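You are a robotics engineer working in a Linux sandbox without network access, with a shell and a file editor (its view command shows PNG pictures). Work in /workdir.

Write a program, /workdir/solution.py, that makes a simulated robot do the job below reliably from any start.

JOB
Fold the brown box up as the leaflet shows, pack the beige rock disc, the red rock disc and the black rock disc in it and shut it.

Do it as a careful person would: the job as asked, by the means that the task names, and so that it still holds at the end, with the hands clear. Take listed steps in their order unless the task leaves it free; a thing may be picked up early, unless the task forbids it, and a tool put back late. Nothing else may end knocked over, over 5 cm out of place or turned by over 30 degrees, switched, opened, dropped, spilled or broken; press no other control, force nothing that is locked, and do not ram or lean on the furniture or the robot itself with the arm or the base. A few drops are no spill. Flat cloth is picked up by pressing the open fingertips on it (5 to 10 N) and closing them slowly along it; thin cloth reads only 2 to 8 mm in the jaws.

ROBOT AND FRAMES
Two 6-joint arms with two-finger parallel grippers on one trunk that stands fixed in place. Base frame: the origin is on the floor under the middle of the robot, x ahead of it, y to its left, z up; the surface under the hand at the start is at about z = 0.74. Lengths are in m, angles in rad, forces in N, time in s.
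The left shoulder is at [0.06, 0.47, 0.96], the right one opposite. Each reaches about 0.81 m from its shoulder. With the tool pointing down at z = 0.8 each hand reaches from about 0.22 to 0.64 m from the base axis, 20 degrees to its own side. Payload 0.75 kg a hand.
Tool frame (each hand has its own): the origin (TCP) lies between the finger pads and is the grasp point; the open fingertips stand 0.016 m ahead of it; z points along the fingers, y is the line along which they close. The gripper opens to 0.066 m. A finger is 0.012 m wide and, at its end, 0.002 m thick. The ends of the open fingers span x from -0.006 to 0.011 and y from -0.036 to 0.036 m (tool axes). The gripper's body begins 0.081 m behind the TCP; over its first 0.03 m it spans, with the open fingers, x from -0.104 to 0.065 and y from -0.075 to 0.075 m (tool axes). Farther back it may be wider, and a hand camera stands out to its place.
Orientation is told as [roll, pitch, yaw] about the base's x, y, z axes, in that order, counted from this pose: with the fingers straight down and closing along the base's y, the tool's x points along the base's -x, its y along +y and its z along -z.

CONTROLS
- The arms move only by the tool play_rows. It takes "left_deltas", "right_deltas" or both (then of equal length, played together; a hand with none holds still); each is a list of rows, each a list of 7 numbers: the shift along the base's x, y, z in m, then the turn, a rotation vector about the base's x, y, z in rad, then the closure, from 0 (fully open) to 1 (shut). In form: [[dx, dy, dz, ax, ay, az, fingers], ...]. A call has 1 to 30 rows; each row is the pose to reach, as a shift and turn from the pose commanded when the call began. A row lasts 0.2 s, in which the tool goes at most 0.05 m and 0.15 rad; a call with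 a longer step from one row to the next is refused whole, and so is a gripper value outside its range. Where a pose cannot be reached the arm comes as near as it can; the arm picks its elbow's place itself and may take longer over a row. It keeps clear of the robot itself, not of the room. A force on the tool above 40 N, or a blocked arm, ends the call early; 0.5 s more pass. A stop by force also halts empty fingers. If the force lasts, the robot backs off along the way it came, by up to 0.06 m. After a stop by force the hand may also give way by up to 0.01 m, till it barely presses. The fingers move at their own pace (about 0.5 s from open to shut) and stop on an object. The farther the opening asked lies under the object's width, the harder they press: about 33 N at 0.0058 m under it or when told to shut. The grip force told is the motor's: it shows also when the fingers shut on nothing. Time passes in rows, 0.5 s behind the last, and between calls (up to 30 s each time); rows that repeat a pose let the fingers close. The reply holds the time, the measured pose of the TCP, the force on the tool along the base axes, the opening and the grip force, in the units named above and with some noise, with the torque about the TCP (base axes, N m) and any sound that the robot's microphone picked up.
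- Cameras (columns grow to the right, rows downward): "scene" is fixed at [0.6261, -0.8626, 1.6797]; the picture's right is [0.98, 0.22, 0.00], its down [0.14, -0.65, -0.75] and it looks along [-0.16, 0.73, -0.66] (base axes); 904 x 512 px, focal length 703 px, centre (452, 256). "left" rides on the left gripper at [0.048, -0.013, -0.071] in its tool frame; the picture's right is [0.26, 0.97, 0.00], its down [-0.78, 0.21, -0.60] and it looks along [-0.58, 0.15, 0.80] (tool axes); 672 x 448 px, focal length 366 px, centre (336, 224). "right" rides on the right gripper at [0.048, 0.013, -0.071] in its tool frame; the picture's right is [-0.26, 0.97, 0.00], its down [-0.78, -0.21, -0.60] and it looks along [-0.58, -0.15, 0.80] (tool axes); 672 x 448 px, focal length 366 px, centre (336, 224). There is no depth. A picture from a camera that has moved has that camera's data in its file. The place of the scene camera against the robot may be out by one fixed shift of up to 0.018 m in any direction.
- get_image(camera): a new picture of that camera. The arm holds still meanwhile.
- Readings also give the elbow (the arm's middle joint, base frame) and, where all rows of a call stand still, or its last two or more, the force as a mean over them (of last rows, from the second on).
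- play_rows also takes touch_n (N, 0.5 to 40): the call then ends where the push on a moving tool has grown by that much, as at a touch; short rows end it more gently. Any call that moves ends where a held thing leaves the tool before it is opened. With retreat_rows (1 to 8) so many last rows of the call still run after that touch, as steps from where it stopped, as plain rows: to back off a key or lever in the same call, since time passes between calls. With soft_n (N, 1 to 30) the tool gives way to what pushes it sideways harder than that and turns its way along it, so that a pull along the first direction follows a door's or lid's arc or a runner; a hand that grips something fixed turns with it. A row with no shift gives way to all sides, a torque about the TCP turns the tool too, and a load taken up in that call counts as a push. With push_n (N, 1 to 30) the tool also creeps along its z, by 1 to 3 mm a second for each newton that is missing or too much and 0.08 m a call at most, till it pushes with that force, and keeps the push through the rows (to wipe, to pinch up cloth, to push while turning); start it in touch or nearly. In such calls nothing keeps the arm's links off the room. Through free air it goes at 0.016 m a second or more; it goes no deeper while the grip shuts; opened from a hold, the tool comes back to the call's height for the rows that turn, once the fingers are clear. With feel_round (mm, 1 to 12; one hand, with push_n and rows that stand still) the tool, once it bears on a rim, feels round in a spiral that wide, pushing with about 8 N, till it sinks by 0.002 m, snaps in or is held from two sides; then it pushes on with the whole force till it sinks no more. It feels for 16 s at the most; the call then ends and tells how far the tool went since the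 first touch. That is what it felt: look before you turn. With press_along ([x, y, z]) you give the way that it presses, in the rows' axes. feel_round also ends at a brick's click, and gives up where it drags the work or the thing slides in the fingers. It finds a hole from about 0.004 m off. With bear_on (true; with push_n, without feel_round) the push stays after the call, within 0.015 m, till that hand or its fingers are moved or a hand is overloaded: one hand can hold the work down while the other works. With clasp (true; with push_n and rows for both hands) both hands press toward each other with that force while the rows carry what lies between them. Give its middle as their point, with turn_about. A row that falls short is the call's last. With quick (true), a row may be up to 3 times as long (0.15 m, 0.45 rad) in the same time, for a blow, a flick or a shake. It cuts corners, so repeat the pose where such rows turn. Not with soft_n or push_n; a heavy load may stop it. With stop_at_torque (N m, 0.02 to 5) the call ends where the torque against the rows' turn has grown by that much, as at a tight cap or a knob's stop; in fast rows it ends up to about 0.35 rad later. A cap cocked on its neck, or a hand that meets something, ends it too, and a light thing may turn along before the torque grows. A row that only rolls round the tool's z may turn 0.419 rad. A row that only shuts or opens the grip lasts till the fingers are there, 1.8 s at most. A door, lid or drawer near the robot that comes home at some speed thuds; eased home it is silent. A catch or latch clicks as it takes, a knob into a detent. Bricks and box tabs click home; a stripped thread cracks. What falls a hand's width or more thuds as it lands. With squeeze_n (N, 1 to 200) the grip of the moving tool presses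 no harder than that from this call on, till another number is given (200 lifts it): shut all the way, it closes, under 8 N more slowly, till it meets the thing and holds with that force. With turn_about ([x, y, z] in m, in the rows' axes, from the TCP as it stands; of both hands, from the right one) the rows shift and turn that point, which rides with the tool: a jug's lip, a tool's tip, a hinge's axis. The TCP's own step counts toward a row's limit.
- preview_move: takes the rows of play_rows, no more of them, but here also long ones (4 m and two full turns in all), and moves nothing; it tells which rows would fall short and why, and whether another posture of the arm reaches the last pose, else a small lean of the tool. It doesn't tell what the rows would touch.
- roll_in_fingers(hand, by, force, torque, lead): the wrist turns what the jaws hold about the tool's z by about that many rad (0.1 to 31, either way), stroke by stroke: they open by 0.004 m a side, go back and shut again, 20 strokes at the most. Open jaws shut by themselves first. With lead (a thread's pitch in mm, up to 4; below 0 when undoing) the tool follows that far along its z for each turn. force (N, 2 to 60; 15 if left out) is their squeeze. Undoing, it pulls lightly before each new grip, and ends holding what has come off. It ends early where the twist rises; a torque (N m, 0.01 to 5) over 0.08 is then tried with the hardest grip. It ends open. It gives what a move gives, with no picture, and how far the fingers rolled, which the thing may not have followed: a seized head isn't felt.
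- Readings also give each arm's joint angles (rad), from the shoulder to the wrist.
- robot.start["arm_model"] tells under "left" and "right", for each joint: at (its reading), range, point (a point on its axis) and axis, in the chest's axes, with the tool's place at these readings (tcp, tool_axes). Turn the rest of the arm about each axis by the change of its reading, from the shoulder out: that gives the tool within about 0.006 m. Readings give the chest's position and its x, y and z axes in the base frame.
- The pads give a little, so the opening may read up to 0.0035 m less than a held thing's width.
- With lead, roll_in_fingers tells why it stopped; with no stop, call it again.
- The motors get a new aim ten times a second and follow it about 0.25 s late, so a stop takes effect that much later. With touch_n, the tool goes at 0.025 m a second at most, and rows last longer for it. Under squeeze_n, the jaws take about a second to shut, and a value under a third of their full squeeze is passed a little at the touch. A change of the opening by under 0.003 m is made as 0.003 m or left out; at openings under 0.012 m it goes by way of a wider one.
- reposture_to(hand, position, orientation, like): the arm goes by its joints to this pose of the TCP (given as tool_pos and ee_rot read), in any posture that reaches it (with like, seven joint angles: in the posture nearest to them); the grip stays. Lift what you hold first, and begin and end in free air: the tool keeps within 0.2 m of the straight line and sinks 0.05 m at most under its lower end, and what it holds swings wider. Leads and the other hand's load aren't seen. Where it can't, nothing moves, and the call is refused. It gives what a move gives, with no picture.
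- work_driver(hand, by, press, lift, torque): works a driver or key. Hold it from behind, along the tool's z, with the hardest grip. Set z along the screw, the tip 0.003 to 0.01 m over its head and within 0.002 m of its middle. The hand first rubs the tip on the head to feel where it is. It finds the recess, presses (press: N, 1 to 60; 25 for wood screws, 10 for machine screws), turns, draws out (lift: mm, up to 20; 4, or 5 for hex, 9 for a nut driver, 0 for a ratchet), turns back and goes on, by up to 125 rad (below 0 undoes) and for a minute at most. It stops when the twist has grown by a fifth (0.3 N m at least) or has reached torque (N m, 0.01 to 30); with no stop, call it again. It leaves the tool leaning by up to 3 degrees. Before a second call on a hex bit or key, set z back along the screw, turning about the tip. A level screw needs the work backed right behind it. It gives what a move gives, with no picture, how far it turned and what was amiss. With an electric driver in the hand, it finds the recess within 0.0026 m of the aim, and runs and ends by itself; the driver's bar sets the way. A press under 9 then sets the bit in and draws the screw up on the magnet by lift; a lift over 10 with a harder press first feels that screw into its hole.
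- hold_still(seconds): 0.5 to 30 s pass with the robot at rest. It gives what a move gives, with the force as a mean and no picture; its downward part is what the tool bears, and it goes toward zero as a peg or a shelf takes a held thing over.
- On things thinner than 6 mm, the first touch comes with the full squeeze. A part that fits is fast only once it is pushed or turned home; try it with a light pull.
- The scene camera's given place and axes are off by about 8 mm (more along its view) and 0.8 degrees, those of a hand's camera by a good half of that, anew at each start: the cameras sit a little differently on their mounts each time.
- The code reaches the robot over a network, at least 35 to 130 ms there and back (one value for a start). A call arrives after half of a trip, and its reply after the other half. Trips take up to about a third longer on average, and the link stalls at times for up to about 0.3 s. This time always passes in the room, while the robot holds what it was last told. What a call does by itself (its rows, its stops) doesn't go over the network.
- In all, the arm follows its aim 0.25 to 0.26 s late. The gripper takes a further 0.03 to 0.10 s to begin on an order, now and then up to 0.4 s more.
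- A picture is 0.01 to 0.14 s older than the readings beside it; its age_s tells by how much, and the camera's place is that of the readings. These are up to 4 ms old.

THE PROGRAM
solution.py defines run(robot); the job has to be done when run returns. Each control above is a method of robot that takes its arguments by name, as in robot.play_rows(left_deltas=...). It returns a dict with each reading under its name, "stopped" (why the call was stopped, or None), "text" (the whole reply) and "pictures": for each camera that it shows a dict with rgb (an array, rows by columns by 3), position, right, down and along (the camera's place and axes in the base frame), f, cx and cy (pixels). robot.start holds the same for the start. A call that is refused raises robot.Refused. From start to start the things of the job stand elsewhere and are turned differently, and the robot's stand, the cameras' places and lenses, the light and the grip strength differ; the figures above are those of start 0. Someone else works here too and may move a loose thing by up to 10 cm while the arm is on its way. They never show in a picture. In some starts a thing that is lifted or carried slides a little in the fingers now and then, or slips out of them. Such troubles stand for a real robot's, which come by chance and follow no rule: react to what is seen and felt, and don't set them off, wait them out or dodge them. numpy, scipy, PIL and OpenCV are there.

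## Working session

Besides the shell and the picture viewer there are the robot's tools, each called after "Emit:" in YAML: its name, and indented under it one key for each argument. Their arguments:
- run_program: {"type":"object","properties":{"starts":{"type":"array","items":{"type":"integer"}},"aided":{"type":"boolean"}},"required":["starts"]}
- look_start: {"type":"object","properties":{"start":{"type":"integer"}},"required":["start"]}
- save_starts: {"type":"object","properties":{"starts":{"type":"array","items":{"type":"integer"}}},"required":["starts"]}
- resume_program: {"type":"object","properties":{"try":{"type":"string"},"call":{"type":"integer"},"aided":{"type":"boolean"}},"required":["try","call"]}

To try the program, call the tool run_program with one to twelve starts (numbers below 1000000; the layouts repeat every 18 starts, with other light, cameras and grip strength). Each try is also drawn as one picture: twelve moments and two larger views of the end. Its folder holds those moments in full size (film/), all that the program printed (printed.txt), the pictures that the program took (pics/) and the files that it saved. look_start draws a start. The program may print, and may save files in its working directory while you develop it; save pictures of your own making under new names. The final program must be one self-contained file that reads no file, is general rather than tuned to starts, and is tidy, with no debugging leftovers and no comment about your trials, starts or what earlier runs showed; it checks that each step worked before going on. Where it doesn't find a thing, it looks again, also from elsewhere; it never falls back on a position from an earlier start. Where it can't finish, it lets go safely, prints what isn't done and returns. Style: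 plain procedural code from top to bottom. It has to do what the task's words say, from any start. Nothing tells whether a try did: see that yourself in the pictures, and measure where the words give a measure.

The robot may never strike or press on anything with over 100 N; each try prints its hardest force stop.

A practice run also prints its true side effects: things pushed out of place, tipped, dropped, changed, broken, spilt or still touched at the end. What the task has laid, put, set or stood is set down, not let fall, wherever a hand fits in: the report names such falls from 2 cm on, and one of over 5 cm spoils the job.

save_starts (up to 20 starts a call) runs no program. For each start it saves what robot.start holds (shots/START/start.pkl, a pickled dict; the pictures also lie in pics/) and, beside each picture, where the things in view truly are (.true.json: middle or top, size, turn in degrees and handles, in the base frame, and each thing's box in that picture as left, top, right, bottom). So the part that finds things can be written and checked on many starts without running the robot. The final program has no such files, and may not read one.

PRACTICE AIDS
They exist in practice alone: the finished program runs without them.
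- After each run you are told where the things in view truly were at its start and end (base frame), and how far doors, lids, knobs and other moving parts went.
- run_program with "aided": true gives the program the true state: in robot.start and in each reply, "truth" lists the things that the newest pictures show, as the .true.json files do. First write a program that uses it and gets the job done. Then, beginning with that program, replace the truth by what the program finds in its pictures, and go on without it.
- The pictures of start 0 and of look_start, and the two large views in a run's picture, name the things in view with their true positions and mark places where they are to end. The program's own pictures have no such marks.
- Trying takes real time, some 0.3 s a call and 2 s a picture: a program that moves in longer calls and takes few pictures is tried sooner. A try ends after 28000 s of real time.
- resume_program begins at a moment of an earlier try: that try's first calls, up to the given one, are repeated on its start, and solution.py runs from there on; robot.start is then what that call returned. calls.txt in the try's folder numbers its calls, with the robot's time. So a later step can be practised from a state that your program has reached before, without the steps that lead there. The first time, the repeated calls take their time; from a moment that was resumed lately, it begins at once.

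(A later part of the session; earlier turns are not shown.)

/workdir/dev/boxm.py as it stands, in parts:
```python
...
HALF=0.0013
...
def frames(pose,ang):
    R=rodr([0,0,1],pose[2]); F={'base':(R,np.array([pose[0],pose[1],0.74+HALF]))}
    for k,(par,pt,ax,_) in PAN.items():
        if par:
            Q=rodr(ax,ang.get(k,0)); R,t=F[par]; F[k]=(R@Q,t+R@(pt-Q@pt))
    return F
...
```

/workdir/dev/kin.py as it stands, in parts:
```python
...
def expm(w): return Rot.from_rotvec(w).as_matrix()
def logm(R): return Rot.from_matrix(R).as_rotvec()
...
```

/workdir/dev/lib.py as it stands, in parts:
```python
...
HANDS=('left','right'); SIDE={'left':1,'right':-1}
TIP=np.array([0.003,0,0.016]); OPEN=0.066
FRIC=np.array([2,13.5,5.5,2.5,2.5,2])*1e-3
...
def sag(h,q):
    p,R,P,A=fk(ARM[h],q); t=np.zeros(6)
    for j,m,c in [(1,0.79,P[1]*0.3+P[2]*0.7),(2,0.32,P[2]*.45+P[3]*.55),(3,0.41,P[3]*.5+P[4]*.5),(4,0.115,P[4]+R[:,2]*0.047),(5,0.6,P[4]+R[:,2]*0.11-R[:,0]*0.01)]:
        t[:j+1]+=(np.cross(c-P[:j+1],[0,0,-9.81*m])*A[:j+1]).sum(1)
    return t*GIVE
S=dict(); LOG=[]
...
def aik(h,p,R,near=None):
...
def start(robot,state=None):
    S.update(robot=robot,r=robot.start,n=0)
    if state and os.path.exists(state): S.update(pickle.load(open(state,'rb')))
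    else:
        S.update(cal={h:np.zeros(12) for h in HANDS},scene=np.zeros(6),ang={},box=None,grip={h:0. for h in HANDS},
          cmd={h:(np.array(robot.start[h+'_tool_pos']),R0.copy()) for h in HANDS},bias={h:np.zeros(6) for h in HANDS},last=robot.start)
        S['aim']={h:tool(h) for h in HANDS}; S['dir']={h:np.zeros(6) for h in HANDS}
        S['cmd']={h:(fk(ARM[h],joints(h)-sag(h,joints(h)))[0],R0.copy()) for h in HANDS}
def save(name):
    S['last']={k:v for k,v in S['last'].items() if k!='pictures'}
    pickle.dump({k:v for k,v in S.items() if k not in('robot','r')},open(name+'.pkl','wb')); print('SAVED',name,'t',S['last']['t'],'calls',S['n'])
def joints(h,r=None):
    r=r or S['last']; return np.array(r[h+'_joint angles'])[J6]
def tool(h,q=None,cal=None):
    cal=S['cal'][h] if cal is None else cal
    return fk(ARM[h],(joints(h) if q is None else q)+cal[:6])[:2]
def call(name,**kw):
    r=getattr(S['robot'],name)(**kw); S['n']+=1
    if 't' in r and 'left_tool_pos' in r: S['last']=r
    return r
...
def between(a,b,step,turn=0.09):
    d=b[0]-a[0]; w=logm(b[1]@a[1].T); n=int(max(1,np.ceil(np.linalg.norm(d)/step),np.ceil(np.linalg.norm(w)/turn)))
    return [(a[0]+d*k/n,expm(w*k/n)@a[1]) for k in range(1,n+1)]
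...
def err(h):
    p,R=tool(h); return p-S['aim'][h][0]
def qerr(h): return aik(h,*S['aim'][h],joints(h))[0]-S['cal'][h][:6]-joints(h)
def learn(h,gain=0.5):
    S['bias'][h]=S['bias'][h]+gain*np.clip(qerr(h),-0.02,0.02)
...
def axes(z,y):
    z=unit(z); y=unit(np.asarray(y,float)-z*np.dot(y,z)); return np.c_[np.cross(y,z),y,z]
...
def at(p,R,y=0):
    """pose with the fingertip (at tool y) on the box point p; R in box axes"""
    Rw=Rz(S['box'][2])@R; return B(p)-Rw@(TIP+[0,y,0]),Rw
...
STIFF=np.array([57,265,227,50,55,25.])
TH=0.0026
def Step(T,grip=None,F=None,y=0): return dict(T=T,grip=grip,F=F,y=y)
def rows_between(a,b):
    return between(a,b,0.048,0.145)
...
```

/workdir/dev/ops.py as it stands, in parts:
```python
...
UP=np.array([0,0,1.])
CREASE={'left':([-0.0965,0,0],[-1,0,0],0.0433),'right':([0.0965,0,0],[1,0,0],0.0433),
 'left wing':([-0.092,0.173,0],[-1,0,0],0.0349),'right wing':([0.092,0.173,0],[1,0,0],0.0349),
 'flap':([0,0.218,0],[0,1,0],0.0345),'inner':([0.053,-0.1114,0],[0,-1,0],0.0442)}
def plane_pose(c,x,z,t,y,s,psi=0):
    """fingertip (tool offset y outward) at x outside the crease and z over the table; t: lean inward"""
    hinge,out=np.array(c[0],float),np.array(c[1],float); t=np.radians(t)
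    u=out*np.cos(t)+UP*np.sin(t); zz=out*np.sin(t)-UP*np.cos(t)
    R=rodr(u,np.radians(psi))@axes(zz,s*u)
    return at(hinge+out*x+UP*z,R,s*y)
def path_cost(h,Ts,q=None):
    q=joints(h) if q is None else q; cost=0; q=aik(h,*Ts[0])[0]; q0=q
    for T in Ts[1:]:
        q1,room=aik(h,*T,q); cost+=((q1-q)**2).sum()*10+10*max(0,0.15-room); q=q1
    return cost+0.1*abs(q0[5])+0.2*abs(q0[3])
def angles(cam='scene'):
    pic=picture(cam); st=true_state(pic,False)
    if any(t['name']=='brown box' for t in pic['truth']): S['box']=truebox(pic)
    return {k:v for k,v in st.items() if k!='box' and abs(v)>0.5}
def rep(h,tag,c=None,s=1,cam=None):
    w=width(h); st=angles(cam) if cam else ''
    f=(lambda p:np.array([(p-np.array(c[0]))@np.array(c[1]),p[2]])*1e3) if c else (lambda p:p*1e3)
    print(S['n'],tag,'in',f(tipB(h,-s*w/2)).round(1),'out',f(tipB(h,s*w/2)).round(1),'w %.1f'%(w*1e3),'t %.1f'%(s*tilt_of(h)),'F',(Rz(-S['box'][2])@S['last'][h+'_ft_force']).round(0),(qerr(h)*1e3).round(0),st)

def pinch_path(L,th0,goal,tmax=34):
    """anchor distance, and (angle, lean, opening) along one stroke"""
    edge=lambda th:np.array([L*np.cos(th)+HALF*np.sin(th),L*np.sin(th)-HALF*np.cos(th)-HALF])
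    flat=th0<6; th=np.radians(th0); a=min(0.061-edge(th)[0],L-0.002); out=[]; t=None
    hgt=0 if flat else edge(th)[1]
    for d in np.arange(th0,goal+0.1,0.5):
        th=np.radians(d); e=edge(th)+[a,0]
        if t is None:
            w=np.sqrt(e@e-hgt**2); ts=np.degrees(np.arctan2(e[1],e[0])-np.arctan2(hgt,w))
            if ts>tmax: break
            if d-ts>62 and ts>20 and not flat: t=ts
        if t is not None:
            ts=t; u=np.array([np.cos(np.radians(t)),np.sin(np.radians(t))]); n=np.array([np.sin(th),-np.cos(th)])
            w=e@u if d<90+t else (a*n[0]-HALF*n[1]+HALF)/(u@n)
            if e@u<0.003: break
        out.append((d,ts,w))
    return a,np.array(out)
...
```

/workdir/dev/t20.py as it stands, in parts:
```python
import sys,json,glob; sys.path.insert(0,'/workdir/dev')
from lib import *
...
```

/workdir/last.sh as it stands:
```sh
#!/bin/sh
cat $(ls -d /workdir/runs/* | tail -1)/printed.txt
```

```bash
cd /workdir; python3 - <<'E'
s=open('dev/lib.py').read()
s=s[:s.index('def rows_between')]
s+='''
class Trouble(Exception): pass
def hand_balls(T,w=OPEN):
    pts=[(0,s*w/2,0.003,0.003) for s in (1,-1)]+[(0,s*(w/2+.005),.03,.012) for s in (1,-1)]+[(x,s*(w/2+.01),.062,.013) for s in (1,-1) for x in (-.013,.013)]
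    pts+=[(x,y,.11,.017) for x in (-.012,.012) for y in (-.06,-.02,.02,.06)]+[(-.085,0,.125,.032),(.05,0,.095,.018),(0,0,.15,.033),(0,0,.216,.045)]
    P=np.array(pts); return T[0]+np.c_[P[:,0],P[:,1],0.016-P[:,2]]@T[1].T,P[:,3]
def room(h,T,w=OPEN):
    """smallest reserve of a pose, 1 = enough"""
    q,lim=aik(h,*T); P,r=hand_balls(T,w)
    plate=(np.hypot(np.maximum(P[:,0]-0.150,0),np.maximum(abs(P[:,2]-0.8115)-0.0215,0))-r-0.028).min()
    return min(lim/0.06,(q[4]-0.12)/0.15,plate/0.012,(2.7-abs(q[3]))/0.3)
def drive(paths,**kw):
    n=max(len(p) for p in paths.values()); plan={h:[] for h in paths}; prev={h:S['cmd'][h] for h in paths}
    S.setdefault('spring',{}); g=dict(S['grip']); qn={h:aik(h,*S['aim'][h])[0] for h in paths}
    for k in range(n):
        C={}
        for h,path in paths.items():
            s=path[min(k,len(path)-1)]; s=s if isinstance(s,dict) else Step(s)
            q,lim=aik(h,*s['T'])
            if lim<0 or abs(q-qn[h]).max()>1.2: raise Trouble('out of reach %s %s %s %s'%(h,s['T'][0],q,qn[h]))
            qs=q.copy()
            if s['F'] is not None:
                p,R,P,A=fk(ARM[h],q); qs+=jac(p+R@(TIP+[0,s['y'],0]),P,A)[:3].T@s['F']/STIFF
            S['dir'][h]=np.clip(S['dir'][h]+(qs-S['spring'].get(h,qn[h]))/0.003,-1,1); S['spring'][h]=qs; qn[h]=q
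            C[h]=fk(ARM[h],qs-S['cal'][h][:6]-sag(h,q)+S['bias'][h]+FRIC*S['dir'][h])[:2]
            if s['grip'] is not None: g[h]=s['grip']
            S['aim'][h]=s['T']
        m=max(len(between(prev[h],C[h],0.048,0.145)) for h in paths)
        for h in paths:
            d=C[h][0]-prev[h][0]; w=logm(C[h][1]@prev[h][1].T)
            plan[h]+=[((prev[h][0]+d*i/m,expm(w*i/m)@prev[h][1]),g[h]) for i in range(1,m+1)]; prev[h]=C[h]
    n=len(next(iter(plan.values())))
    for i in range(0,n,30):
        rows={}
        for h,out in plan.items():
            p0,Ra=S['cmd'][h]; rows[h+'_deltas']=[[*map(float,C[0]-p0),*map(float,logm(C[1]@Ra.T)),float(np.clip(gk,0,1))] for C,gk in out[i:i+30]]
        r=call('play_rows',**rows,**kw)
        for h,out in plan.items():
            S['cmd'][h],S['grip'][h]=out[:i+30][-1]
            if not r['stopped']: LOG.append((h,aik(h,*S['cmd'][h],joints(h))[0],joints(h),np.r_[r[h+'_ft_force'],r[h+'_torque']],S['dir'][h].copy()))
        extra=[l for l in r['text'].split('\\n') if not l.startswith(('t:','left_','right_','chest','left joints','right joints','stops so far','stopped in'))]
        if r['stopped'] or extra: print('  >>',r['stopped'],extra)
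        if r['stopped']:
            for h in plan: S['cmd'][h]=fk(ARM[h],joints(h)-sag(h,joints(h)))[:2]; S['aim'][h]=tool(h); S['spring'].pop(h)
        if r['stopped'] or 'out of reach' in r['text'] or min(joints(h)[4] for h in plan)<0: raise Trouble('stopped')
    return r
def move(h,T,grip=None,step=0.035,F=None,y=0,**kw):
    return drive({h:[Step(t,grip,F,y) for t in between(S['aim'][h],T,step)+[T]]},**kw)
def route(h,T,high):
    a=S['aim'][h]; up=lambda T:(np.r_[T[0][:2],max(T[0][2],0.74+high)],T[1]); A,Z=up(a),up(T)
    qa,qz=aik(h,*A)[0],aik(h,*Z)[0]; n=int(max(np.linalg.norm(Z[0]-A[0])/0.04,abs(qz-qa).max()/0.14))+1; mid=[]
    for k in np.linspace(0,1,n+1)[1:-1]:
        p,R=fk(ARM[h],qa+(qz-qa)*k)[:2]; mid.append((np.r_[p[:2],max(p[2],A[0][2]+(Z[0][2]-A[0][2])*k)],R))
    return between(a,A,0.03)+mid+[Z]+between(Z,T,0.025)+[T]
def travel(h,T,grip=None,high=0.09):
    path=route(h,T,high); return drive({h:[Step(t,grip if k>2 else None) for k,t in enumerate(path)]},squeeze_n=200)
def trim(h,tol=0.0012,n=3):
    for k in range(n):
        if np.linalg.norm(err(h))<tol: break
        e=np.clip(qerr(h),-0.02,0.02); d=S['dir'][h]; new=np.where(abs(e)>0.002,np.sign(e),d)
        S['bias'][h]=S['bias'][h]+0.7*np.where(new*d>0,e,0.5*e); S['dir'][h]=new
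        drive({h:[S['aim'][h]]*2})
    return err(h)
def sync(h):
    p,R=S['cmd'][h]; call('reposture_to',hand=h,position=list(map(float,p)),orientation=list(map(float,Rot.from_matrix(R@R0.T).as_euler('xyz'))))
def width(h): return S['last'][h+'_grip_width']
def tilt_of(h):
    y=tool(h)[1][:,1]; return np.degrees(np.arcsin(y[2]))
'''
open('dev/lib.py','w').write(s)
s=open('dev/ops.py').read()
s=s[:s.index('def pinch_path')]
s=s.replace("'w %.1f'%(w*1e3),","'w %.1f/%.0fN'%(w*1e3,S['last'][h+'_finger_force']),")
s=s[:s.index('def path_cost')]+s[s.index('def angles'):]
s+='''
def best(h,options,poses,cost=lambda o:0):
    def score(o):
        Ts=poses(*o); q=np.array([aik(h,*T)[0] for T in Ts])
        return min(1,min(room(h,T) for T in Ts))*3-cost(o)-0.05*abs(q[:,5]).max()-3*(abs(np.diff(q,axis=0)).max()>2)
    o=max(options,key=score); r=min(room(h,T) for T in poses(*o))
    if r<0: raise Trouble('no room %s %.1f'%(o,r))
    return o
def edge_of(L,d):
    th=np.radians(d); return np.array([L*np.cos(th)+HALF*np.sin(th),L*np.sin(th)-HALF*np.cos(th)-HALF])
def pinch_path(L,a,th0,goal,tmax=37):
    """(angle, lean, opening) along one stroke"""
    hgt=max(edge_of(L,th0)[1],0); out=[]
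    def stick(d):
        e=edge_of(L,d)+[a,0]; return np.degrees(np.arctan2(e[1],e[0])-np.arcsin(min(1,hgt/np.linalg.norm(e))))
    through=th0>25 and stick(tmax+57)<tmax
    for d in np.arange(th0,goal+0.1,0.5):
        t=min(tmax,max(stick(d),tmax*(d-th0)/max(105-th0,25))) if through else stick(d)
        if t>tmax: break
        e=edge_of(L,d)+[a,0]; u=np.array([np.cos(np.radians(t)),np.sin(np.radians(t))]); n=np.array([np.sin(np.radians(d)),-np.cos(np.radians(d))])
        if e@u<0.003: break
        out.append((d,t,e@u if d<90+t else (a*n[0]-HALF*n[1]+HALF)/(u@n)))
    return np.array(out)
def thin(path,dt=2.6,dw=0.0015):
    keep=[path[0]]
    for p in path[1:-1]:
        if abs(p[1]-keep[-1][1])>min(dt,0.8+0.4*len(keep)) or abs(p[2]-keep[-1][2])>dw: keep.append(p)
    return np.array(keep+[path[-1]])
def pinch(h,name,th0,goal,N=20,hold=2,H1=10):
    c=CREASE[name]; L=c[2]; flat=th0<6; a=min(0.061-edge_of(L,th0)[0],L+0.004); t0=-3. if flat else 1.
    P=lambda t,w,z=TH,s=1,psi=0:plane_pose(c,-a-0.001,z,t,-(w/2+(0.002 if t>0 else 0.001)),s,psi)
    s,psi=best(h,[(s,psi) for s in (1,-1) for psi in range(-25,26,5)],lambda s,psi:[P(t,0.06,TH,s,psi) for t in (-3,12,24,31,37)],lambda o:0.03*abs(o[1]))
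    z0=TH+0.003*abs(np.sin(np.radians(psi)))
    Q=lambda t,w,z=z0:P(t,w,z,s,psi); y=lambda w:-s*w/2
    travel(h,Q(t0,OPEN,0.012+L*np.sin(np.radians(th0))),0,0.07); learn(h); trim(h)
    F=np.array([0,0,-N]); T=Q(t0,OPEN); w0=a+edge_of(L,th0)[0]
    drive({h:[Step(t) for t in between(S['aim'][h],T,0.004)]+[Step(T,0,F*k,y(OPEN)) for k in (0.3,0.6,1,1)]})
    if flat: rep(h,'down',c,s)
    drive({h:[Step(Q(t0,w0),1-(w0-0.008)/OPEN,F,y(w0))]*6},squeeze_n=H1 if flat else 5); rep(h,'sqz',c,s)
    dw=np.clip(width(h)-w0+(0.0015 if flat else 0.0007),-0.005,0.004); path=thin(pinch_path(L,a+dw,th0,goal)); through=path[-1,0]>100
    print(name,'from',th0,'a %.1f%+.1f'%(a*1e3,dw*1e3),'s',s,'psi',psi,'end',path[-1])
    row=lambda th,t,w,under,k=1:Step(Q(t,min(w,OPEN)),1-min(w-under,OPEN)/OPEN,F*k,y(w))
    if through: drive({h:[row(*p,0.001) for p in path]+[row(*path[-1],0.002)]*hold},squeeze_n=11)
    else: drive({h:[row(*p,0.006) for p in path]+[row(*path[-1],0.006)]*hold},squeeze_n=H1 if flat else 5)
    rep(h,'top',c,s,'scene')
    rest=0.6*(path[-1,0]-12); back=[p for p in path[::-1] if p[0]>rest-4][::2]
    drive({h:[row(th,t,w+0.002,0,0.7) for th,t,w in back]+[row(0,back[-1][1],back[-1][2]+0.012,0,0.5)]*2})
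    p,R=S['aim'][h]; move(h,(p+UP*0.05,R),step=0.015); st=angles(); print('   rest',st)
    return st
def carry(h,name,th,pose,Y=0.0):
    c=CREASE[name]; c=(np.array(c[0])+[0,Y,0],c[1],c[2]); a=np.radians(th); r=c[2]-0.022; b0=S['box'].copy()
    def G(s,psi,k=0,r=r):
        S['box']=b0+(pose-b0)*k; T=plane_pose(c,r*np.cos(a),HALF+0.001+r*np.sin(a),th-90,0,s,psi); S['box']=b0; return T
    s,psi=best(h,[(s,psi) for s in (1,-1) for psi in range(-30,31,10)],lambda s,psi:[G(s,psi,k) for k in (0,.5,1)],lambda o:0.02*abs(o[1]))
    travel(h,G(s,psi,0,0.06),0.55); learn(h); move(h,G(s,psi),step=0.015); drive({h:[Step(G(s,psi),1)]*4},squeeze_n=20)
    rows=[G(s,psi,k) for k in np.linspace(0,1,int(np.linalg.norm((pose-b0)*[1,1,0.15])/0.008)+2)]
    drive({h:rows+rows[-1:]}); drive({h:[Step(rows[-1],0.55)]*3}); move(h,G(s,psi,1,0.08),step=0.02)
    st=angles(); print('carried',S['box']-pose,st)
TRUE={'left':'left side','right':'right side','left wing':'left lid wing','right wing':'right lid wing','flap':'lid flap','inner':'inner wall'}
def fold(h,name,goal,want,tries=4,th=0):
    for k in range(tries):
        st=pinch(h,name,th,goal); th=st.get(TRUE[name],0)+(st.get('wall top',0) if name=='inner' else 0)
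        if th>want: break
    return th
def guarded(f):
    try: f()
    except Trouble as e: print('TROUBLE',e)
    pickle.dump(LOG,open('log.pkl','wb'))
'''
open('dev/ops.py','w').write(s)
E
python3 - <<'E'
import sys; sys.path.insert(0,'/workdir/dev')
from ops import *
for L in (0.0433,0.0349):
    th=0
    for k in range(4):
        a=min(0.061-edge_of(L,th)[0],L+0.004); p=pinch_path(L,a,th,170); print(L,th,a,p[-1],len(thin(p))); th=0.6*(p[-1,0]-12)
E
cat > solution.py <<'E'
import sys; sys.path.insert(0,'/workdir/dev')
from ops import *
def job():
    angles(); th=fold('left','left',138,68); save('left')
    carry('left','left',th,np.array([0.33,0.16,np.radians(-52)])); save('carried')
    fold('left','right',138,68)
    save('sides')
def run(robot):
    start(robot,'/workdir/runs/007_start17/cal.pkl')
    for h in HANDS: sync(h); S['bias'][h]*=0
    guarded(job)
E
```

```text
0.0433 0 0.0177 [54.     36.7155  0.0551] 16
0.0433 25.2 0.021267475549186753 [81.7    36.6835  0.0478] 16
0.0433 41.82 0.02786413507450728 [153.82    37.       0.0139] 33
0.0433 85.092 0.047299999999999995 [170.092   37.       0.0112] 38
0.0349 0 0.026099999999999998 [67.5    36.8278  0.0508] 17
0.0349 33.3 0.031116593424849792 [165.8     37.       0.0098] 35
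0.0349 92.28 0.038900000000000004 [169.78    37.       0.0094] 32
0.0349 94.66799999999999 0.038900000000000004 [169.668   37.       0.0095] 31
```

Emit:
resume_program:
  try: "runs/007_start17"
  call: 28
  aided: true

```text
start 17: the program ran to its end; ended at 198 s after 97 calls; force stops 0; side effects: disc box left front ear is still touched; picture: runs/023_start17/film.png
truly, at the start (base frame, m): brown box middle [0.323, 0.096, 0.741], turned -53.0 degrees; rock disc middle [0.495, -0.156, 0.753], turned -60.0 degrees; brown box inside top [0.325, 0.097, 0.743], turned -53.0 degrees; rock disc middle [0.552, -0.099, 0.753], turned -45.0 degrees; rock disc middle [0.608, -0.043, 0.753], turned -30.0 degrees; brown box back wall middle [0.39, 0.147, 0.741], turned to -0.0 degrees (shut 90.0, open 0.0); brown box front wall middle [0.257, 0.046, 0.741], turned to -0.0 degrees (shut 90.0, open 0.0); brown box right side middle [0.395, 0.002, 0.741], turned to 0.0 degrees (shut 90.0, open 0.0); brown box wall top middle [0.237, 0.031, 0.741], turned to -0.0 degrees (shut 90.0, open 0.0); brown box right front ear middle [0.327, -0.049, 0.741], turned to -0.0 degrees (shut 90.0, open 0.0); brown box right back ear middle [0.461, 0.053, 0.741], turned to 0.0 degrees (shut 90.0, open 0.0); brown box left side middle [0.252, 0.19, 0.741], turned to 0.0 degrees (shut 90.0, open 0.0); brown box inner wall middle [0.218, 0.016, 0.741], turned to 0.0 degrees (shut 90.0, open 0.0); brown box lid middle [0.452, 0.194, 0.741], turned to -0.0 degrees (shut 90.0, open 0.0); brown box left back ear middle [0.318, 0.24, 0.741], turned to 0.0 degrees (shut 90.0, open 0.0); brown box left front ear middle [0.184, 0.138, 0.741], turned to -0.0 degrees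 (shut 90.0, open 0.0)
truly, at the end (base frame, m): brown box middle [0.326, 0.172, 0.742], turned -51.0 degrees; rock disc middle [0.495, -0.156, 0.753], turned -60.0 degrees; rock disc middle [0.552, -0.099, 0.753], turned -45.0 degrees; rock disc middle [0.608, -0.043, 0.753], turned -30.0 degrees; brown box right side middle [0.397, 0.086, 0.758], turned to 46.5 degrees (shut 90.0, open 0.0); brown box right back ear middle [0.461, 0.139, 0.758], turned to 0.0 degrees (shut 90.0, open 0.0); brown box right front ear middle [0.331, 0.032, 0.757], turned to 0.1 degrees (shut 90.0, open 0.0); brown box back wall middle [0.391, 0.225, 0.743], turned to -0.2 degrees (shut 90.0, open 0.0); brown box front wall middle [0.262, 0.119, 0.742], turned to 0.6 degrees (shut 90.0, open 0.0); brown box wall top middle [0.243, 0.103, 0.742], turned to -0.0 degrees (shut 90.0, open 0.0); brown box right lid wing middle [0.521, 0.193, 0.743], turned to 0.0 degrees (shut 90.0, open 0.0); brown box inner wall middle [0.224, 0.088, 0.742], turned to 0.0 degrees (shut 90.0, open 0.0); brown box lid middle [0.451, 0.274, 0.743], turned to 0.0 degrees (shut 90.0, open 0.0); brown box left side middle [0.261, 0.252, 0.763], turned to 71.5 degrees (shut 90.0, open 0.0); brown box left front ear middle [0.195, 0.197, 0.762], turned to -0.4 degrees (shut 90.0, open 0.0); disc tray middle [0.552, -0.099, 0.744], turned -45.0 degrees
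truly, parts that move: brown box back wall turns from 90 (shut) to 0 (open) degrees: -0 at the start, -0.3 to -0 on the way, -0.2 at the end; brown box front wall turns from 90 (shut) to 0 (open) degrees: -0 at the start, -0 to 0.6 on the way, 0.6 at the end; brown box right side turns from 90 (shut) to 0 (open) degrees: 0 at the start, 0 to 93.7 on the way, 46.5 at the end; brown box wall top turns from 90 (shut) to 0 (open) degrees: -0 at the start, -0 to -0 on the way, -0 at the end; brown box right front ear turns from 90 (shut) to 0 (open) degrees: -0 at the start, -0 to 0.1 on the way, 0.1 at the end; brown box right back ear turns from 90 (shut) to 0 (open) degrees: 0 at the start, 0 to 0 on the way, 0 at the end; brown box left side turns from 90 (shut) to 0 (open) degrees: 0 at the start, 0 to 142 on the way, 71.5 at the end; brown box inner wall turns from 90 (shut) to 0 (open) degrees: 0 at the start, 0 to 0 on the way, 0 at the end
9}
69 sqz in [-23.3   2.7] out [33.   4.2] w 56.4/3N t 1.6 F [ 0.  0. 22.] [  3.  -3.   7.   0. -14.  -1.] 
left from 39.9 a 26.9-3.9 s 1 psi 0 end [137.9     37.       0.0161]
72 top in [-24.1   2.9] out [-11.8  12.2] w 15.5/6N t 37.3 F [-14.  -1.  28.] [  6.   3. -14.  -4.   6.   4.] {'left side': 142.0, 'left back ear': -16.2, 'left front ear': -16.2}
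   rest {'left side': 76.4, 'left back ear': -1.5, 'left front ear': -1.6}
SAVED left t 114.4 calls 75
carried [ 0.0014 -0.0048 -0.0007] {'left side': 75.3, 'left back ear': -1.5, 'left front ear': -1.6}
SAVED carried t 126.6 calls 82
87 down in [-17.5   3.5] out [47.3  0.4] w 64.9/0N t -2.7 F [-3. -0. 24.] [-2.  5. -7.  1.  5. 11.] 
88 sqz in [-15.7   2.4] out [42.   0.1] w 57.8/10N t -2.3 F [ 7.  1. 11.] [ -4.   8. -15.   4.  19.   8.] 
right from 0 a 17.7-1.7 s -1 psi -10 end [52.5    36.6306  0.0541]
90 top in [-16.6   3.7] out [23.2 33. ] w 49.4/0N t 36.4 F [6. 1. 9.] [ -2.   4. -16. -22.   7.  33.] {'right side': 3.7, 'left side': 75.2, 'left back ear': -1.5}
   rest {'right side': 3.7, 'left side': 75.2, 'left back ear': -1.5}
98 down in [-16.2   2.7] out [48.8 -0.2] w 65.0/0N t -2.5 F [-7.  0. 31.] [-1.  2. -4.  2. 10.  7.] 
99 sqz in [-13.5   3. ] out [42.9  0.5] w 56.5/10N t -2.5 F [-4. -0. 17.] [-1.  1.  1.  6.  8. -5.] 
right from 3.7 a 17.7-3.0 s -1 psi -10 end [51.7    36.617   0.0532]
101 top in [-11.8   3.9] out [26.5 32.1] w 47.6/0N t 36.3 F [ 6.  0. 10.] [ -5.  -5.   7.  26.  15. -20.] {'right side': 48.8, 'left side': 75.1, 'left back ear': -1.5}
   rest {'right side': 20.7, 'left side': 73.1, 'left back ear': -1.5}
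109 sqz in [-19.6   3.1] out [38.1  4.1] w 57.7/4N t 0.9 F [ 3.  1. 13.] [ -2.   7. -14.   6.   8.  -8.] 
right from 20.7 a 20.0-2.6 s -1 psi -10 end [72.7    36.8726  0.049 ]
111 top in [-16.6   4.7] out [18.9 31.1] w 44.2/6N t 36.6 F [ 8. -0.  7.] [-2.  3. -7. -7. 16. 10.] {'right side': 71.2, 'left side': 73.3, 'left back ear': -1.5}
   rest {'right side': 33.7, 'left side': 72.8, 'left back ear': -1.5}
120 sqz in [-23.6   3.2] out [33.3  3.8] w 56.9/5N t 0.6 F [ 1. -1. 15.] [-3.  4. -7. 10. -0. -7.] 
right from 33.7 a 24.3-3.4 s -1 psi -10 end [92.7    36.7296  0.0412]
122 top in [-22.8   4.3] out [ 6.4 25.5] w 36.1/5N t 36.0 F [ 4. -1. 12.] [ -2.  -0.   3.  48.  15. -40.] {'right side': 93.7, 'front wall': 0.6, 'left side': 71.6, 'left back ear': -1.5}
   rest {'right side': 46.5, 'front wall': 0.6, 'left side': 71.5, 'left back ear': -1.5}
SAVED sides t 197.6 calls 125
```

```bash
cd /workdir; ./last.sh | cut -c1-200 | head -18
```

```text
36 down in [-16.1   2.8] out [49.8 -0.1] w 65.9/0N t -2.6 F [ 0.  0. 30.] [ 3.  2. -0. -0. -9. -4.] 
37 sqz in [-14.7   2.3] out [45.2  0.1] w 60.0/9N t -2.1 F [-7. -0. 29.] [  2.  -1.   4.   4. -20.  -9.] 
left from 0 a 17.7+0.5 s 1 psi 0 end [54.5    36.7824  0.0554]
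39 top in [-9.7  3.1] out [30.3 33.4] w 50.2/0N t 37.2 F [-15.  -0.  29.] [ 3. -5. -3.  0.  1. -1.] {'left side': 1.1}
   rest {'left side': 1.1}
46 down in [-14.9   2.2] out [50.6 -0.6] w 65.6/0N t -2.4 F [ 4. -1. 22.] [  5.   1.  -2.  -3. -10.   9.] 
47 sqz in [-14.    2.4] out [46.1  0. ] w 60.2/9N t -2.3 F [-2. -1. 24.] [  5.   2.  -3.  -1. -12.   9.] 
left from 1.1 a 17.7+0.7 s 1 psi 0 end [54.6    36.7443  0.0556]
49 top in [-16.2   3. ] out [26.3 34.7] w 53.0/9N t 36.7 F [-9.  0. 25.] [  7.   2. -11.  -3.   9.   8.] {'left side': 56.2}
   rest {'left side': 25.1}
58 sqz in [-15.6   2.2] out [42.1  3.9] w 57.8/5N t 1.7 F [-4. -1. 24.] [ -3.   0.  -2.  -9. -10.   2.] 
left from 25.1 a 21.2-2.5 s 1 psi 0 end [79.1    36.8294  0.0471]
60 top in [-18.    3.1] out [17.8 30.5] w 45.1/7N t 37.5 F [-14.   0.  29.] [-2. -3. -5. -3. -3. -4.] {'left side': 79.8}
   rest {'left side': 39.9}
69 sqz in [-23.3   2.7] out [33.   4.2] w 56.4/3N t 1.6 F [ 0.  0. 22.] [  3.  -3.   7.   0. -14.  -1.] 
left from 39.9 a 26.9-3.9 s 1 psi 0 end [137.9     37.       0.0161]
72 top in [-24.1   2.9] out [-11.8  12.2] w 15.5/6N t 37.3 F [-14.  -1.  28.] [  6.   3. -14.  -4.   6.   4.] {'left side': 142.0, 'left back ear': -16.2, 'left front ear': -16.2}
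   rest {'left side': 76.4, 'left back ear': -1.5, 'left front ear': -1.6}
```

```bash
cd /workdir; tail -3 runs/023_start17/calls.txt | cut -c1-150; cat > solution.py <<'E'
import sys; sys.path.insert(0,'/workdir/dev')
from ops import *
def job():
    carry('left','left',72,np.array([0.345,0.185,np.radians(-52)]))
    fold('left','right',138,68,th=46); save('sides')
    fold('left','flap',165,80,6); save('flap')
    fold('left','left wing',165,85,5); save('lwing')
    fold('left','right wing',165,85,5); save('rwing')
def run(robot):
    start(robot,'/workdir/runs/023_start17/sides.pkl')
    guarded(job)
E
```

```text
123 195.9 s play_rows
124 197.6 s play_rows
125 197.7 s get_image
```

Emit:
resume_program:
  try: "runs/023_start17"
  call: 125
  aided: true

```text
start 17: the program ran to its end; ended at 327 s after 71 calls; force stops 1, the hardest at 52 N; side effects: disc box lid is still touched; picture: runs/024_start17/film.png
truly, at the start (base frame, m): brown box middle [0.323, 0.096, 0.741], turned -53.0 degrees; rock disc middle [0.495, -0.156, 0.753], turned -60.0 degrees; brown box inside top [0.325, 0.097, 0.743], turned -53.0 degrees; rock disc middle [0.552, -0.099, 0.753], turned -45.0 degrees; rock disc middle [0.608, -0.043, 0.753], turned -30.0 degrees; brown box back wall middle [0.39, 0.147, 0.741], turned to -0.0 degrees (shut 90.0, open 0.0); brown box front wall middle [0.257, 0.046, 0.741], turned to -0.0 degrees (shut 90.0, open 0.0); brown box right side middle [0.395, 0.002, 0.741], turned to 0.0 degrees (shut 90.0, open 0.0); brown box wall top middle [0.237, 0.031, 0.741], turned to -0.0 degrees (shut 90.0, open 0.0); brown box right front ear middle [0.327, -0.049, 0.741], turned to -0.0 degrees (shut 90.0, open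 0.0); brown box right back ear middle [0.461, 0.053, 0.741], turned to 0.0 degrees (shut 90.0, open 0.0); brown box left side middle [0.252, 0.19, 0.741], turned to 0.0 degrees (shut 90.0, open 0.0); brown box inner wall middle [0.218, 0.016, 0.741], turned to 0.0 degrees (shut 90.0, open 0.0); brown box lid middle [0.452, 0.194, 0.741], turned to -0.0 degrees (shut 90.0, open 0.0); brown box left back ear middle [0.318, 0.24, 0.741], turned to 0.0 degrees (shut 90.0, open 0.0); brown box left front ear middle [0.184, 0.138, 0.741], turned to -0.0 degrees (shut 90.0, open 0.0)
truly, at the end (base frame, m): brown box middle [0.329, 0.195, 0.742], turned -53.0 degrees; rock disc middle [0.495, -0.156, 0.753], turned -60.0 degrees; brown box inside top [0.33, 0.196, 0.743], turned -53.0 degrees; rock disc middle [0.552, -0.099, 0.753], turned -45.0 degrees; rock disc middle [0.608, -0.043, 0.753], turned -30.0 degrees; brown box left lid wing middle [0.396, 0.378, 0.75], turned to 31.6 degrees (shut 90.0, open 0.0); brown box lid middle [0.457, 0.292, 0.741], turned to 0.0 degrees (shut 90.0, open 0.0); brown box lid flap middle [0.503, 0.326, 0.759], turned to 88.4 degrees (shut 90.0, open 0.0); brown box left back ear middle [0.332, 0.327, 0.762], turned to -1.5 degrees (shut 90.0, open 0.0); brown box back wall middle [0.395, 0.245, 0.742], turned to -0.1 degrees (shut 90.0, open 0.0); brown box left side middle [0.267, 0.277, 0.762], turned to 72.0 degrees (shut 90.0, open 0.0); brown box right lid wing middle [0.524, 0.207, 0.742], turned to 0.2 degrees (shut 90.0, open 0.0); brown box right back ear middle [0.457, 0.162, 0.762], turned to -1.1 degrees (shut 90.0, open 0.0); brown box right side middle [0.391, 0.112, 0.762], turned to 71.4 degrees (shut 90.0, open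 0.0); brown box left front ear middle [0.198, 0.226, 0.762], turned to -1.7 degrees (shut 90.0, open 0.0); brown box front wall middle [0.262, 0.145, 0.742], turned to 0.1 degrees (shut 90.0, open 0.0)
truly, parts that move: brown box back wall turns from 90 (shut) to 0 (open) degrees: -0 at the start, -0.3 to -0 on the way, -0.1 at the end; brown box front wall turns from 90 (shut) to 0 (open) degrees: -0 at the start, -0 to 0.6 on the way, 0.1 at the end; brown box right side turns from 90 (shut) to 0 (open) degrees: 0 at the start, 0 to 132.2 on the way, 71.4 at the end; brown box wall top turns from 90 (shut) to 0 (open) degrees: -0 at the start, -0 to -0 on the way, -0 at the end; brown box right front ear turns from 90 (shut) to 0 (open) degrees: -0 at the start, -1.1 to 0.1 on the way, -1.1 at the end; brown box right back ear turns from 90 (shut) to 0 (open) degrees: 0 at the start, -1.1 to 0 on the way, -1.1 at the end; brown box left side turns from 90 (shut) to 0 (open) degrees: 0 at the start, 0 to 142 on the way, 72 at the end; brown box inner wall turns from 90 (shut) to 0 (open) degrees: 0 at the start, 0 to 0 on the way, -0 at the end
1. -2.] {'right back ear': -1.1, 'left back ear': -1.5, 'right side': 71.4, 'left side': 72.0}
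   rest {'right back ear': -1.1, 'left back ear': -1.5, 'right side': 71.4, 'left side': 72.0}
159 down in [-25.8   1.8] out [39.8 -1. ] w 65.6/0N t -2.5 F [-2. -4. 28.] [-1.  4. -9.  7. 13. -4.] 
160 sqz in [-24.9   2.1] out [34.5 -0.7] w 59.4/9N t -2.7 F [ 3.  1. 16.] [ 1.  4. -8.  2. 11.  6.] 
flap from 0 a 26.5-0.1 s 1 psi 0 end [68.5    36.9905  0.0504]
162 top in [-25.1   3.6] out [11.  30.1] w 44.8/0N t 36.2 F [ 1.  2. 20.] [ 8.  2. -6. -9. 15.  1.] {'lid flap': 17.0, 'right back ear': -1.1, 'left back ear': -1.5, 'right side': 71.4, 'left side': 72.0}
   rest {'lid flap': 17.0, 'right back ear': -1.1, 'left back ear': -1.5, 'right side': 71.4, 'left side': 72.0}
171 sqz in [-27.9   2.3] out [32.3  3.2] w 60.2/7N t 0.8 F [-3. -3. 17.] [-1.  3. -7. -0. -1.  5.] 
flap from 17.0 a 27.6-0.1 s 1 psi 0 end [85.5    36.7828  0.045 ]
173 top in [-26.6   3.4] out [10.3 30.2] w 45.6/7N t 36.1 F [-0.  2. 24.] [ 10.   5.  -4. -14.  10.   6.] {'lid flap': 77.2, 'right back ear': -1.1, 'left back ear': -1.5, 'right side': 71.4, 'left side': 72.0}
   rest {'lid flap': 38.4, 'right back ear': -1.1, 'left back ear': -1.5, 'right side': 71.4, 'left side': 72.0}
181 sqz in [-31.1   2.4] out [25.4  3.7] w 56.5/5N t 1.3 F [ 3.  2. 22.] [-6.  0. -1.  5.  5. -9.] 
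flap from 38.4 a 33.2-3.8 s 1 psi 0 end [163.4     37.       0.0105]
184 top in [-30.2   3.2] out [-21.4   9.7] w 11.0/0N t 36.6 F [-3. -1. 32.] [ 7. -1.  6. -8.  9. 10.] {'lid flap': 159.1, 'right back ear': -1.1, 'left back ear': -1.5, 'right side': 71.4, 'left side': 72.0}
   rest {'lid flap': 88.4, 'right back ear': -1.1, 'left back ear': -1.5, 'right side': 71.4, 'left side': 72.0}
SAVED flap t 310.1 calls 187
192 down in [-25.7   3.3] out [38.8 -0.1] w 64.6/0N t -3.0 F [ 5.  1. 34.] [-6.  5. -6. -1.  1. -6.] 
193 sqz in [-21.5   2.3] out [37.4 -0.3] w 58.9/9N t -2.5 F [-8. -4. 33.] [ 1.  5. -9.  3. -5. -2.] 
left wing from 0 a 26.1-0.6 s 1 psi 0 end [67.     36.9315  0.0505]
195 top in [-21.8   3.6] out [16.3 32.1] w 47.6/12N t 36.9 F [-11.  -6.  34.] [  2.   5. -16.  -3.   9.  -2.] {'left lid wing': 67.2, 'lid flap': 88.4, 'left back ear': -1.5, 'left side': 72.0, 'right back ear': -1.1, 'right side': 71.4, 'left front ear': -1.7}
  >> stopped in row 2 (left hand): the force on the tool passed its limit at 52 N (the readings are from after the stop); the commanded pose is now the measured one []
TROUBLE stopped
```

```bash
cd /workdir; ./last.sh | cut -c1-190 | head -32
```

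```text
carried [-0.0006 -0.0016 -0.0088] {'left side': 72.0, 'left back ear': -1.5, 'left front ear': -1.7, 'right side': 46.4}
138 sqz in [-26.9   2.8] out [26.3  3.6] w 53.2/3N t 0.8 F [ 0. -0. 16.] [-1.  4. -8. 10.  4. -9.] 
right from 46 a 30.0-5.0 s -1 psi -10 end [138.      37.       0.0174]
140 top in [-22.3   3.9] out [-11.   12.4] w 14.2/0N t 36.9 F [ 4. -1. 19.] [-5. -4.  5.  3.  9.  5.] {'right side': 132.1, 'right back ear': -1.1, 'right front ear': -1.1, 'left side': 72.0
   rest {'right side': 71.4, 'right back ear': -1.1, 'right front ear': -1.1, 'left side': 72.0, 'left back ear': -1.5}
SAVED sides t 232.8 calls 143
148 down in [-25.6   2.1] out [40.  -0.6] w 65.6/0N t -2.4 F [ 1.  1. 26.] [-3.  1. -2.  8.  9. -8.] 
149 sqz in [-25.3   2.5] out [33.8  0. ] w 59.2/8N t -2.4 F [ 1.  3. 17.] [-4.  2. -1.  6.  9. -5.] 
flap from 0 a 26.5-0.3 s 1 psi 0 end [68.     36.828   0.0504]
151 top in [-26.1   3.7] out [ 9.1 29.5] w 43.6/0N t 36.3 F [ 2.  3. 21.] [-0. -1. -2. -7. 11. -2.] {'right back ear': -1.1, 'left back ear': -1.5, 'right side': 71.4, 'left side': 72.0}
   rest {'right back ear': -1.1, 'left back ear': -1.5, 'right side': 71.4, 'left side': 72.0}
159 down in [-25.8   1.8] out [39.8 -1. ] w 65.6/0N t -2.5 F [-2. -4. 28.] [-1.  4. -9.  7. 13. -4.] 
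160 sqz in [-24.9   2.1] out [34.5 -0.7] w 59.4/9N t -2.7 F [ 3.  1. 16.] [ 1.  4. -8.  2. 11.  6.] 
flap from 0 a 26.5-0.1 s 1 psi 0 end [68.5    36.9905  0.0504]
162 top in [-25.1   3.6] out [11.  30.1] w 44.8/0N t 36.2 F [ 1.  2. 20.] [ 8.  2. -6. -9. 15.  1.] {'lid flap': 17.0, 'right back ear': -1.1, 'left back ear': -1.5, 'right side': 71.4, 'lef
   rest {'lid flap': 17.0, 'right back ear': -1.1, 'left back ear': -1.5, 'right side': 71.4, 'left side': 72.0}
171 sqz in [-27.9   2.3] out [32.3  3.2] w 60.2/7N t 0.8 F [-3. -3. 17.] [-1.  3. -7. -0. -1.  5.] 
flap from 17.0 a 27.6-0.1 s 1 psi 0 end [85.5    36.7828  0.045 ]
173 top in [-26.6   3.4] out [10.3 30.2] w 45.6/7N t 36.1 F [-0.  2. 24.] [ 10.   5.  -4. -14.  10.   6.] {'lid flap': 77.2, 'right back ear': -1.1, 'left back ear': -1.5, 'right side': 71.4
   rest {'lid flap': 38.4, 'right back ear': -1.1, 'left back ear': -1.5, 'right side': 71.4, 'left side': 72.0}
181 sqz in [-31.1   2.4] out [25.4  3.7] w 56.5/5N t 1.3 F [ 3.  2. 22.] [-6.  0. -1.  5.  5. -9.] 
flap from 38.4 a 33.2-3.8 s 1 psi 0 end [163.4     37.       0.0105]
184 top in [-30.2   3.2] out [-21.4   9.7] w 11.0/0N t 36.6 F [-3. -1. 32.] [ 7. -1.  6. -8.  9. 10.] {'lid flap': 159.1, 'right back ear': -1.1, 'left back ear': -1.5, 'right side': 71.4, '
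   rest {'lid flap': 88.4, 'right back ear': -1.1, 'left back ear': -1.5, 'right side': 71.4, 'left side': 72.0}
SAVED flap t 310.1 calls 187
192 down in [-25.7   3.3] out [38.8 -0.1] w 64.6/0N t -3.0 F [ 5.  1. 34.] [-6.  5. -6. -1.  1. -6.] 
193 sqz in [-21.5   2.3] out [37.4 -0.3] w 58.9/9N t -2.5 F [-8. -4. 33.] [ 1.  5. -9.  3. -5. -2.] 
left wing from 0 a 26.1-0.6 s 1 psi 0 end [67.     36.9315  0.0505]
195 top in [-21.8   3.6] out [16.3 32.1] w 47.6/12N t 36.9 F [-11.  -6.  34.] [  2.   5. -16.  -3.   9.  -2.] {'left lid wing': 67.2, 'lid flap': 88.4, 'left back ear': -1.5, 'left side': 72
  >> stopped in row 2 (left hand): the force on the tool passed its limit at 52 N (the readings are from after the stop); the commanded pose is now the measured one []
TROUBLE stopped
```

```bash
cd /workdir; python3 - <<'E'
s=open('dev/ops.py').read()
s=s.replace("""    if flat: rep(h,'down',c,s)
""","""    got=S['last'][h+'_ft_force'][2]; F=F*np.clip(1+0.8*(22-got)/N,0.4,1.5)
""")
s=s.replace("""    drive({h:[row(th,t,w+0.002,0,0.7) for th,t,w in back]+[row(0,back[-1][1],back[-1][2]+0.012,0,0.5)]*2})
""","""    dw=np.clip(width(h)-path[-1,2],-0.006,0.003)+0.002; t,w=back[-1][1:]
    drive({h:[Step(S['aim'][h],None,F*0.4,y(path[-1,2]))]*2+[row(th,t,w+dw,0,0.4) for th,t,w in back]+[row(0,t,w+dw+k*0.004,0,0.2) for k in (1,2,3)]})
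""")
s=s.replace("""; rep(h,'sqz',c,s)
""","\n").replace("""    print(name,'from',th0,'a %.1f%+.1f'%(a*1e3,dw*1e3),'s',s,'psi',psi,'end',path[-1])
""","""    print(name,'from',th0,'a %.1f%+.1f'%(a*1e3,dw*1e3),'s',s,'psi',psi,'N',got,'end',path[-1])
""")
s=s.replace("""    return {k:v for k,v in st.items() if k!='box' and abs(v)>0.5}
""","""    old=S.setdefault('true',{}); new={k:v for k,v in st.items() if k!='box' and abs(v-old.get(k,0))>0.7}; old.update(new)
    return new
""")
s=s.replace("""st=pinch(h,name,th,goal); th=st.get(TRUE[name],0)""","""pinch(h,name,th,goal); st=S['true']; th=st.get(TRUE[name],0)""")
s+='''
def panel_frame(name,ang):
    R,t=frames([0,0,0],{k:np.radians(v) for k,v in ang.items()})[name]; return R,t-[0,0,0.74]
def ear(h,side,end,goal=148,th0=0,press=0):
    name=side+' '+end+' ear'; sx=1 if side=='right' else -1; sy=1 if end=='back' else -1; a0=S['true'][side+' side']
    def G(a,th,s,up=0.0):
        R,t=panel_frame(name,{side:a,name:th}); p=R@[sx*(0.0965+0.022+up),sy*(0.0583+0.030),0]+t+UP*(0.0005-press)
        return at(p,axes(R@[-sx,0,0],s*R[:,2]))
    (s,)=best(h,[(1,),(-1,)],lambda s:[G(a0,th0,s,0.04),G(a0,th0,s)]+[G(86,t,s) for t in np.linspace(th0,goal,6)])
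    travel(h,G(a0,th0,s,0.035),0.6); learn(h); move(h,G(a0,th0,s),step=0.012); trim(h); drive({h:[Step(G(a0,th0,s),1)]*4},squeeze_n=20); b0=S['box'].copy()
    drive({h:[G(a,th0,s) for a in np.linspace(a0,86,5)]+[G(86,t,s) for t in np.linspace(th0,goal,22)]+[G(86,goal,s)]})
    rep(h,name+' s%d'%s,cam='scene'); d=S['box']-b0; print('   moved',d*[1e3,1e3,57.3]); S['box']=b0
    rest=0.6*(goal-16); drive({h:[G(86,t,s) for t in np.linspace(goal,rest,10)]+[G(a,rest,s) for a in np.linspace(86,a0,4)]})
    drive({h:[Step(G(a0,rest,s),0.65)]*3}); move(h,G(a0,rest,s,0.05),step=0.02); print('   rest',angles())
HOME=np.array([0.345,0.125,np.radians(-35)])
'''
open('dev/ops.py','w').write(s)
E
cat > solution.py <<'E'
import sys; sys.path.insert(0,'/workdir/dev')
from ops import *
def job():
    print(angles()); carry('left','left',72,HOME); save('home')
    for side,end in (('left','back'),('right','back'),('right','front'),('left','front')): ear('left',side,end)
    save('ears')
    fold('left','inner',100,20,4); save('inner')
def run(robot):
    start(robot,'/workdir/runs/024_start17/flap.pkl')
    guarded(job)
E
```

```text
(no output)
```

Emit:
resume_program:
  try: "runs/024_start17"
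  call: 187
  aided: true

```text
start 17: the program ran to its end; ended at 348 s after 19 calls; force stops 0; side effects: disc box left front ear is still touched; picture: runs/025_start17/film.png
truly, at the start (base frame, m): brown box middle [0.323, 0.096, 0.741], turned -53.0 degrees; rock disc middle [0.495, -0.156, 0.753], turned -60.0 degrees; brown box inside top [0.325, 0.097, 0.743], turned -53.0 degrees; rock disc middle [0.552, -0.099, 0.753], turned -45.0 degrees; rock disc middle [0.608, -0.043, 0.753], turned -30.0 degrees; brown box back wall middle [0.39, 0.147, 0.741], turned to -0.0 degrees (shut 90.0, open 0.0); brown box front wall middle [0.257, 0.046, 0.741], turned to -0.0 degrees (shut 90.0, open 0.0); brown box right side middle [0.395, 0.002, 0.741], turned to 0.0 degrees (shut 90.0, open 0.0); brown box wall top middle [0.237, 0.031, 0.741], turned to -0.0 degrees (shut 90.0, open 0.0); brown box right front ear middle [0.327, -0.049, 0.741], turned to -0.0 degrees (shut 90.0, open 0.0); brown box right back ear middle [0.461, 0.053, 0.741], turned to 0.0 degrees (shut 90.0, open 0.0); brown box left side middle [0.252, 0.19, 0.741], turned to 0.0 degrees (shut 90.0, open 0.0); brown box inner wall middle [0.218, 0.016, 0.741], turned to 0.0 degrees (shut 90.0, open 0.0); brown box lid middle [0.452, 0.194, 0.741], turned to -0.0 degrees (shut 90.0, open 0.0); brown box left back ear middle [0.318, 0.24, 0.741], turned to 0.0 degrees (shut 90.0, open 0.0); brown box left front ear middle [0.184, 0.138, 0.741], turned to -0.0 degrees (shut 90.0, open 0.0)
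truly, at the end (base frame, m): brown box middle [0.326, 0.117, 0.743], turned -47.0 degrees; rock disc middle [0.495, -0.156, 0.753], turned -60.0 degrees; brown box inside top [0.328, 0.118, 0.744], turned -47.0 degrees; rock disc middle [0.552, -0.099, 0.753], turned -45.0 degrees; rock disc middle [0.608, -0.043, 0.753], turned -30.0 degrees; brown box left back ear middle [0.32, 0.223, 0.771], turned to 67.4 degrees (shut 90.0, open 0.0); brown box left side middle [0.256, 0.193, 0.763], turned to 71.7 degrees (shut 90.0, open 0.0); brown box back wall middle [0.388, 0.173, 0.744], turned to -0.2 degrees (shut 90.0, open 0.0); brown box left lid wing middle [0.374, 0.307, 0.745], turned to 0.2 degrees (shut 90.0, open 0.0); brown box lid middle [0.445, 0.226, 0.745], turned to 0.1 degrees (shut 90.0, open 0.0); brown box left front ear middle [0.194, 0.135, 0.762], turned to 0.3 degrees (shut 90.0, open 0.0); brown box lid flap middle [0.487, 0.264, 0.763], turned to 88.4 degrees (shut 90.0, open 0.0); brown box front wall middle [0.265, 0.06, 0.742], turned to 1.2 degrees (shut 90.0, open 0.0); brown box right back ear middle [0.457, 0.096, 0.764], turned to -1.1 degrees (shut 90.0, open 0.0); brown box wall top middle [0.247, 0.044, 0.742], turned to 0.0 degrees (shut 90.0, open 0.0); brown box right side middle [0.396, 0.04, 0.763], turned to 71.1 degrees (shut 90.0, open 0.0)
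truly, parts that move: brown box back wall turns from 90 (shut) to 0 (open) degrees: -0 at the start, -0.4 to -0 on the way, -0.2 at the end; brown box front wall turns from 90 (shut) to 0 (open) degrees: -0 at the start, -0 to 1.5 on the way, 1.2 at the end; brown box right side turns from 90 (shut) to 0 (open) degrees: 0 at the start, 0 to 132.2 on the way, 71.1 at the end; brown box wall top turns from 90 (shut) to 0 (open) degrees: -0 at the start, -0 to -0 on the way, 0 at the end; brown box right front ear turns from 90 (shut) to 0 (open) degrees: -0 at the start, -1.1 to 0.1 on the way, -1.1 at the end; brown box right back ear turns from 90 (shut) to 0 (open) degrees: 0 at the start, -1.1 to 0 on the way, -1.1 at the end; brown box left side turns from 90 (shut) to 0 (open) degrees: 0 at the start, 0 to 86.3 on the way, 71.7 at the end; brown box inner wall turns from 90 (shut) to 0 (open) degrees: 0 at the start, 0 to 0 on the way, -0 at the end
{'lid flap': 88.4, 'right back ear': -1.1, 'left back ear': -1.5, 'right side': 71.4, 'left side': 72.0}
carried [ 0.0026 -0.0012  0.0035] {'left front ear': -1.7}
SAVED home t 326.4 calls 195
202 left back ear s-1 in [-77.1  34.4  25.7] out [-75.6  36.   25.8] w 2.2/20N t 3.9 F [ 5.  2. -3.] [6. 2. 0. 5. 9. 2.] {'left back ear': 133.0, 'left side': 86.3, 'left front ear': -0.2}
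   moved [-22.6     -7.     -14.9787]
   rest {'left back ear': 67.4, 'left side': 71.7, 'front wall': 1.2}
TROUBLE no room (-1,) -3.7
```

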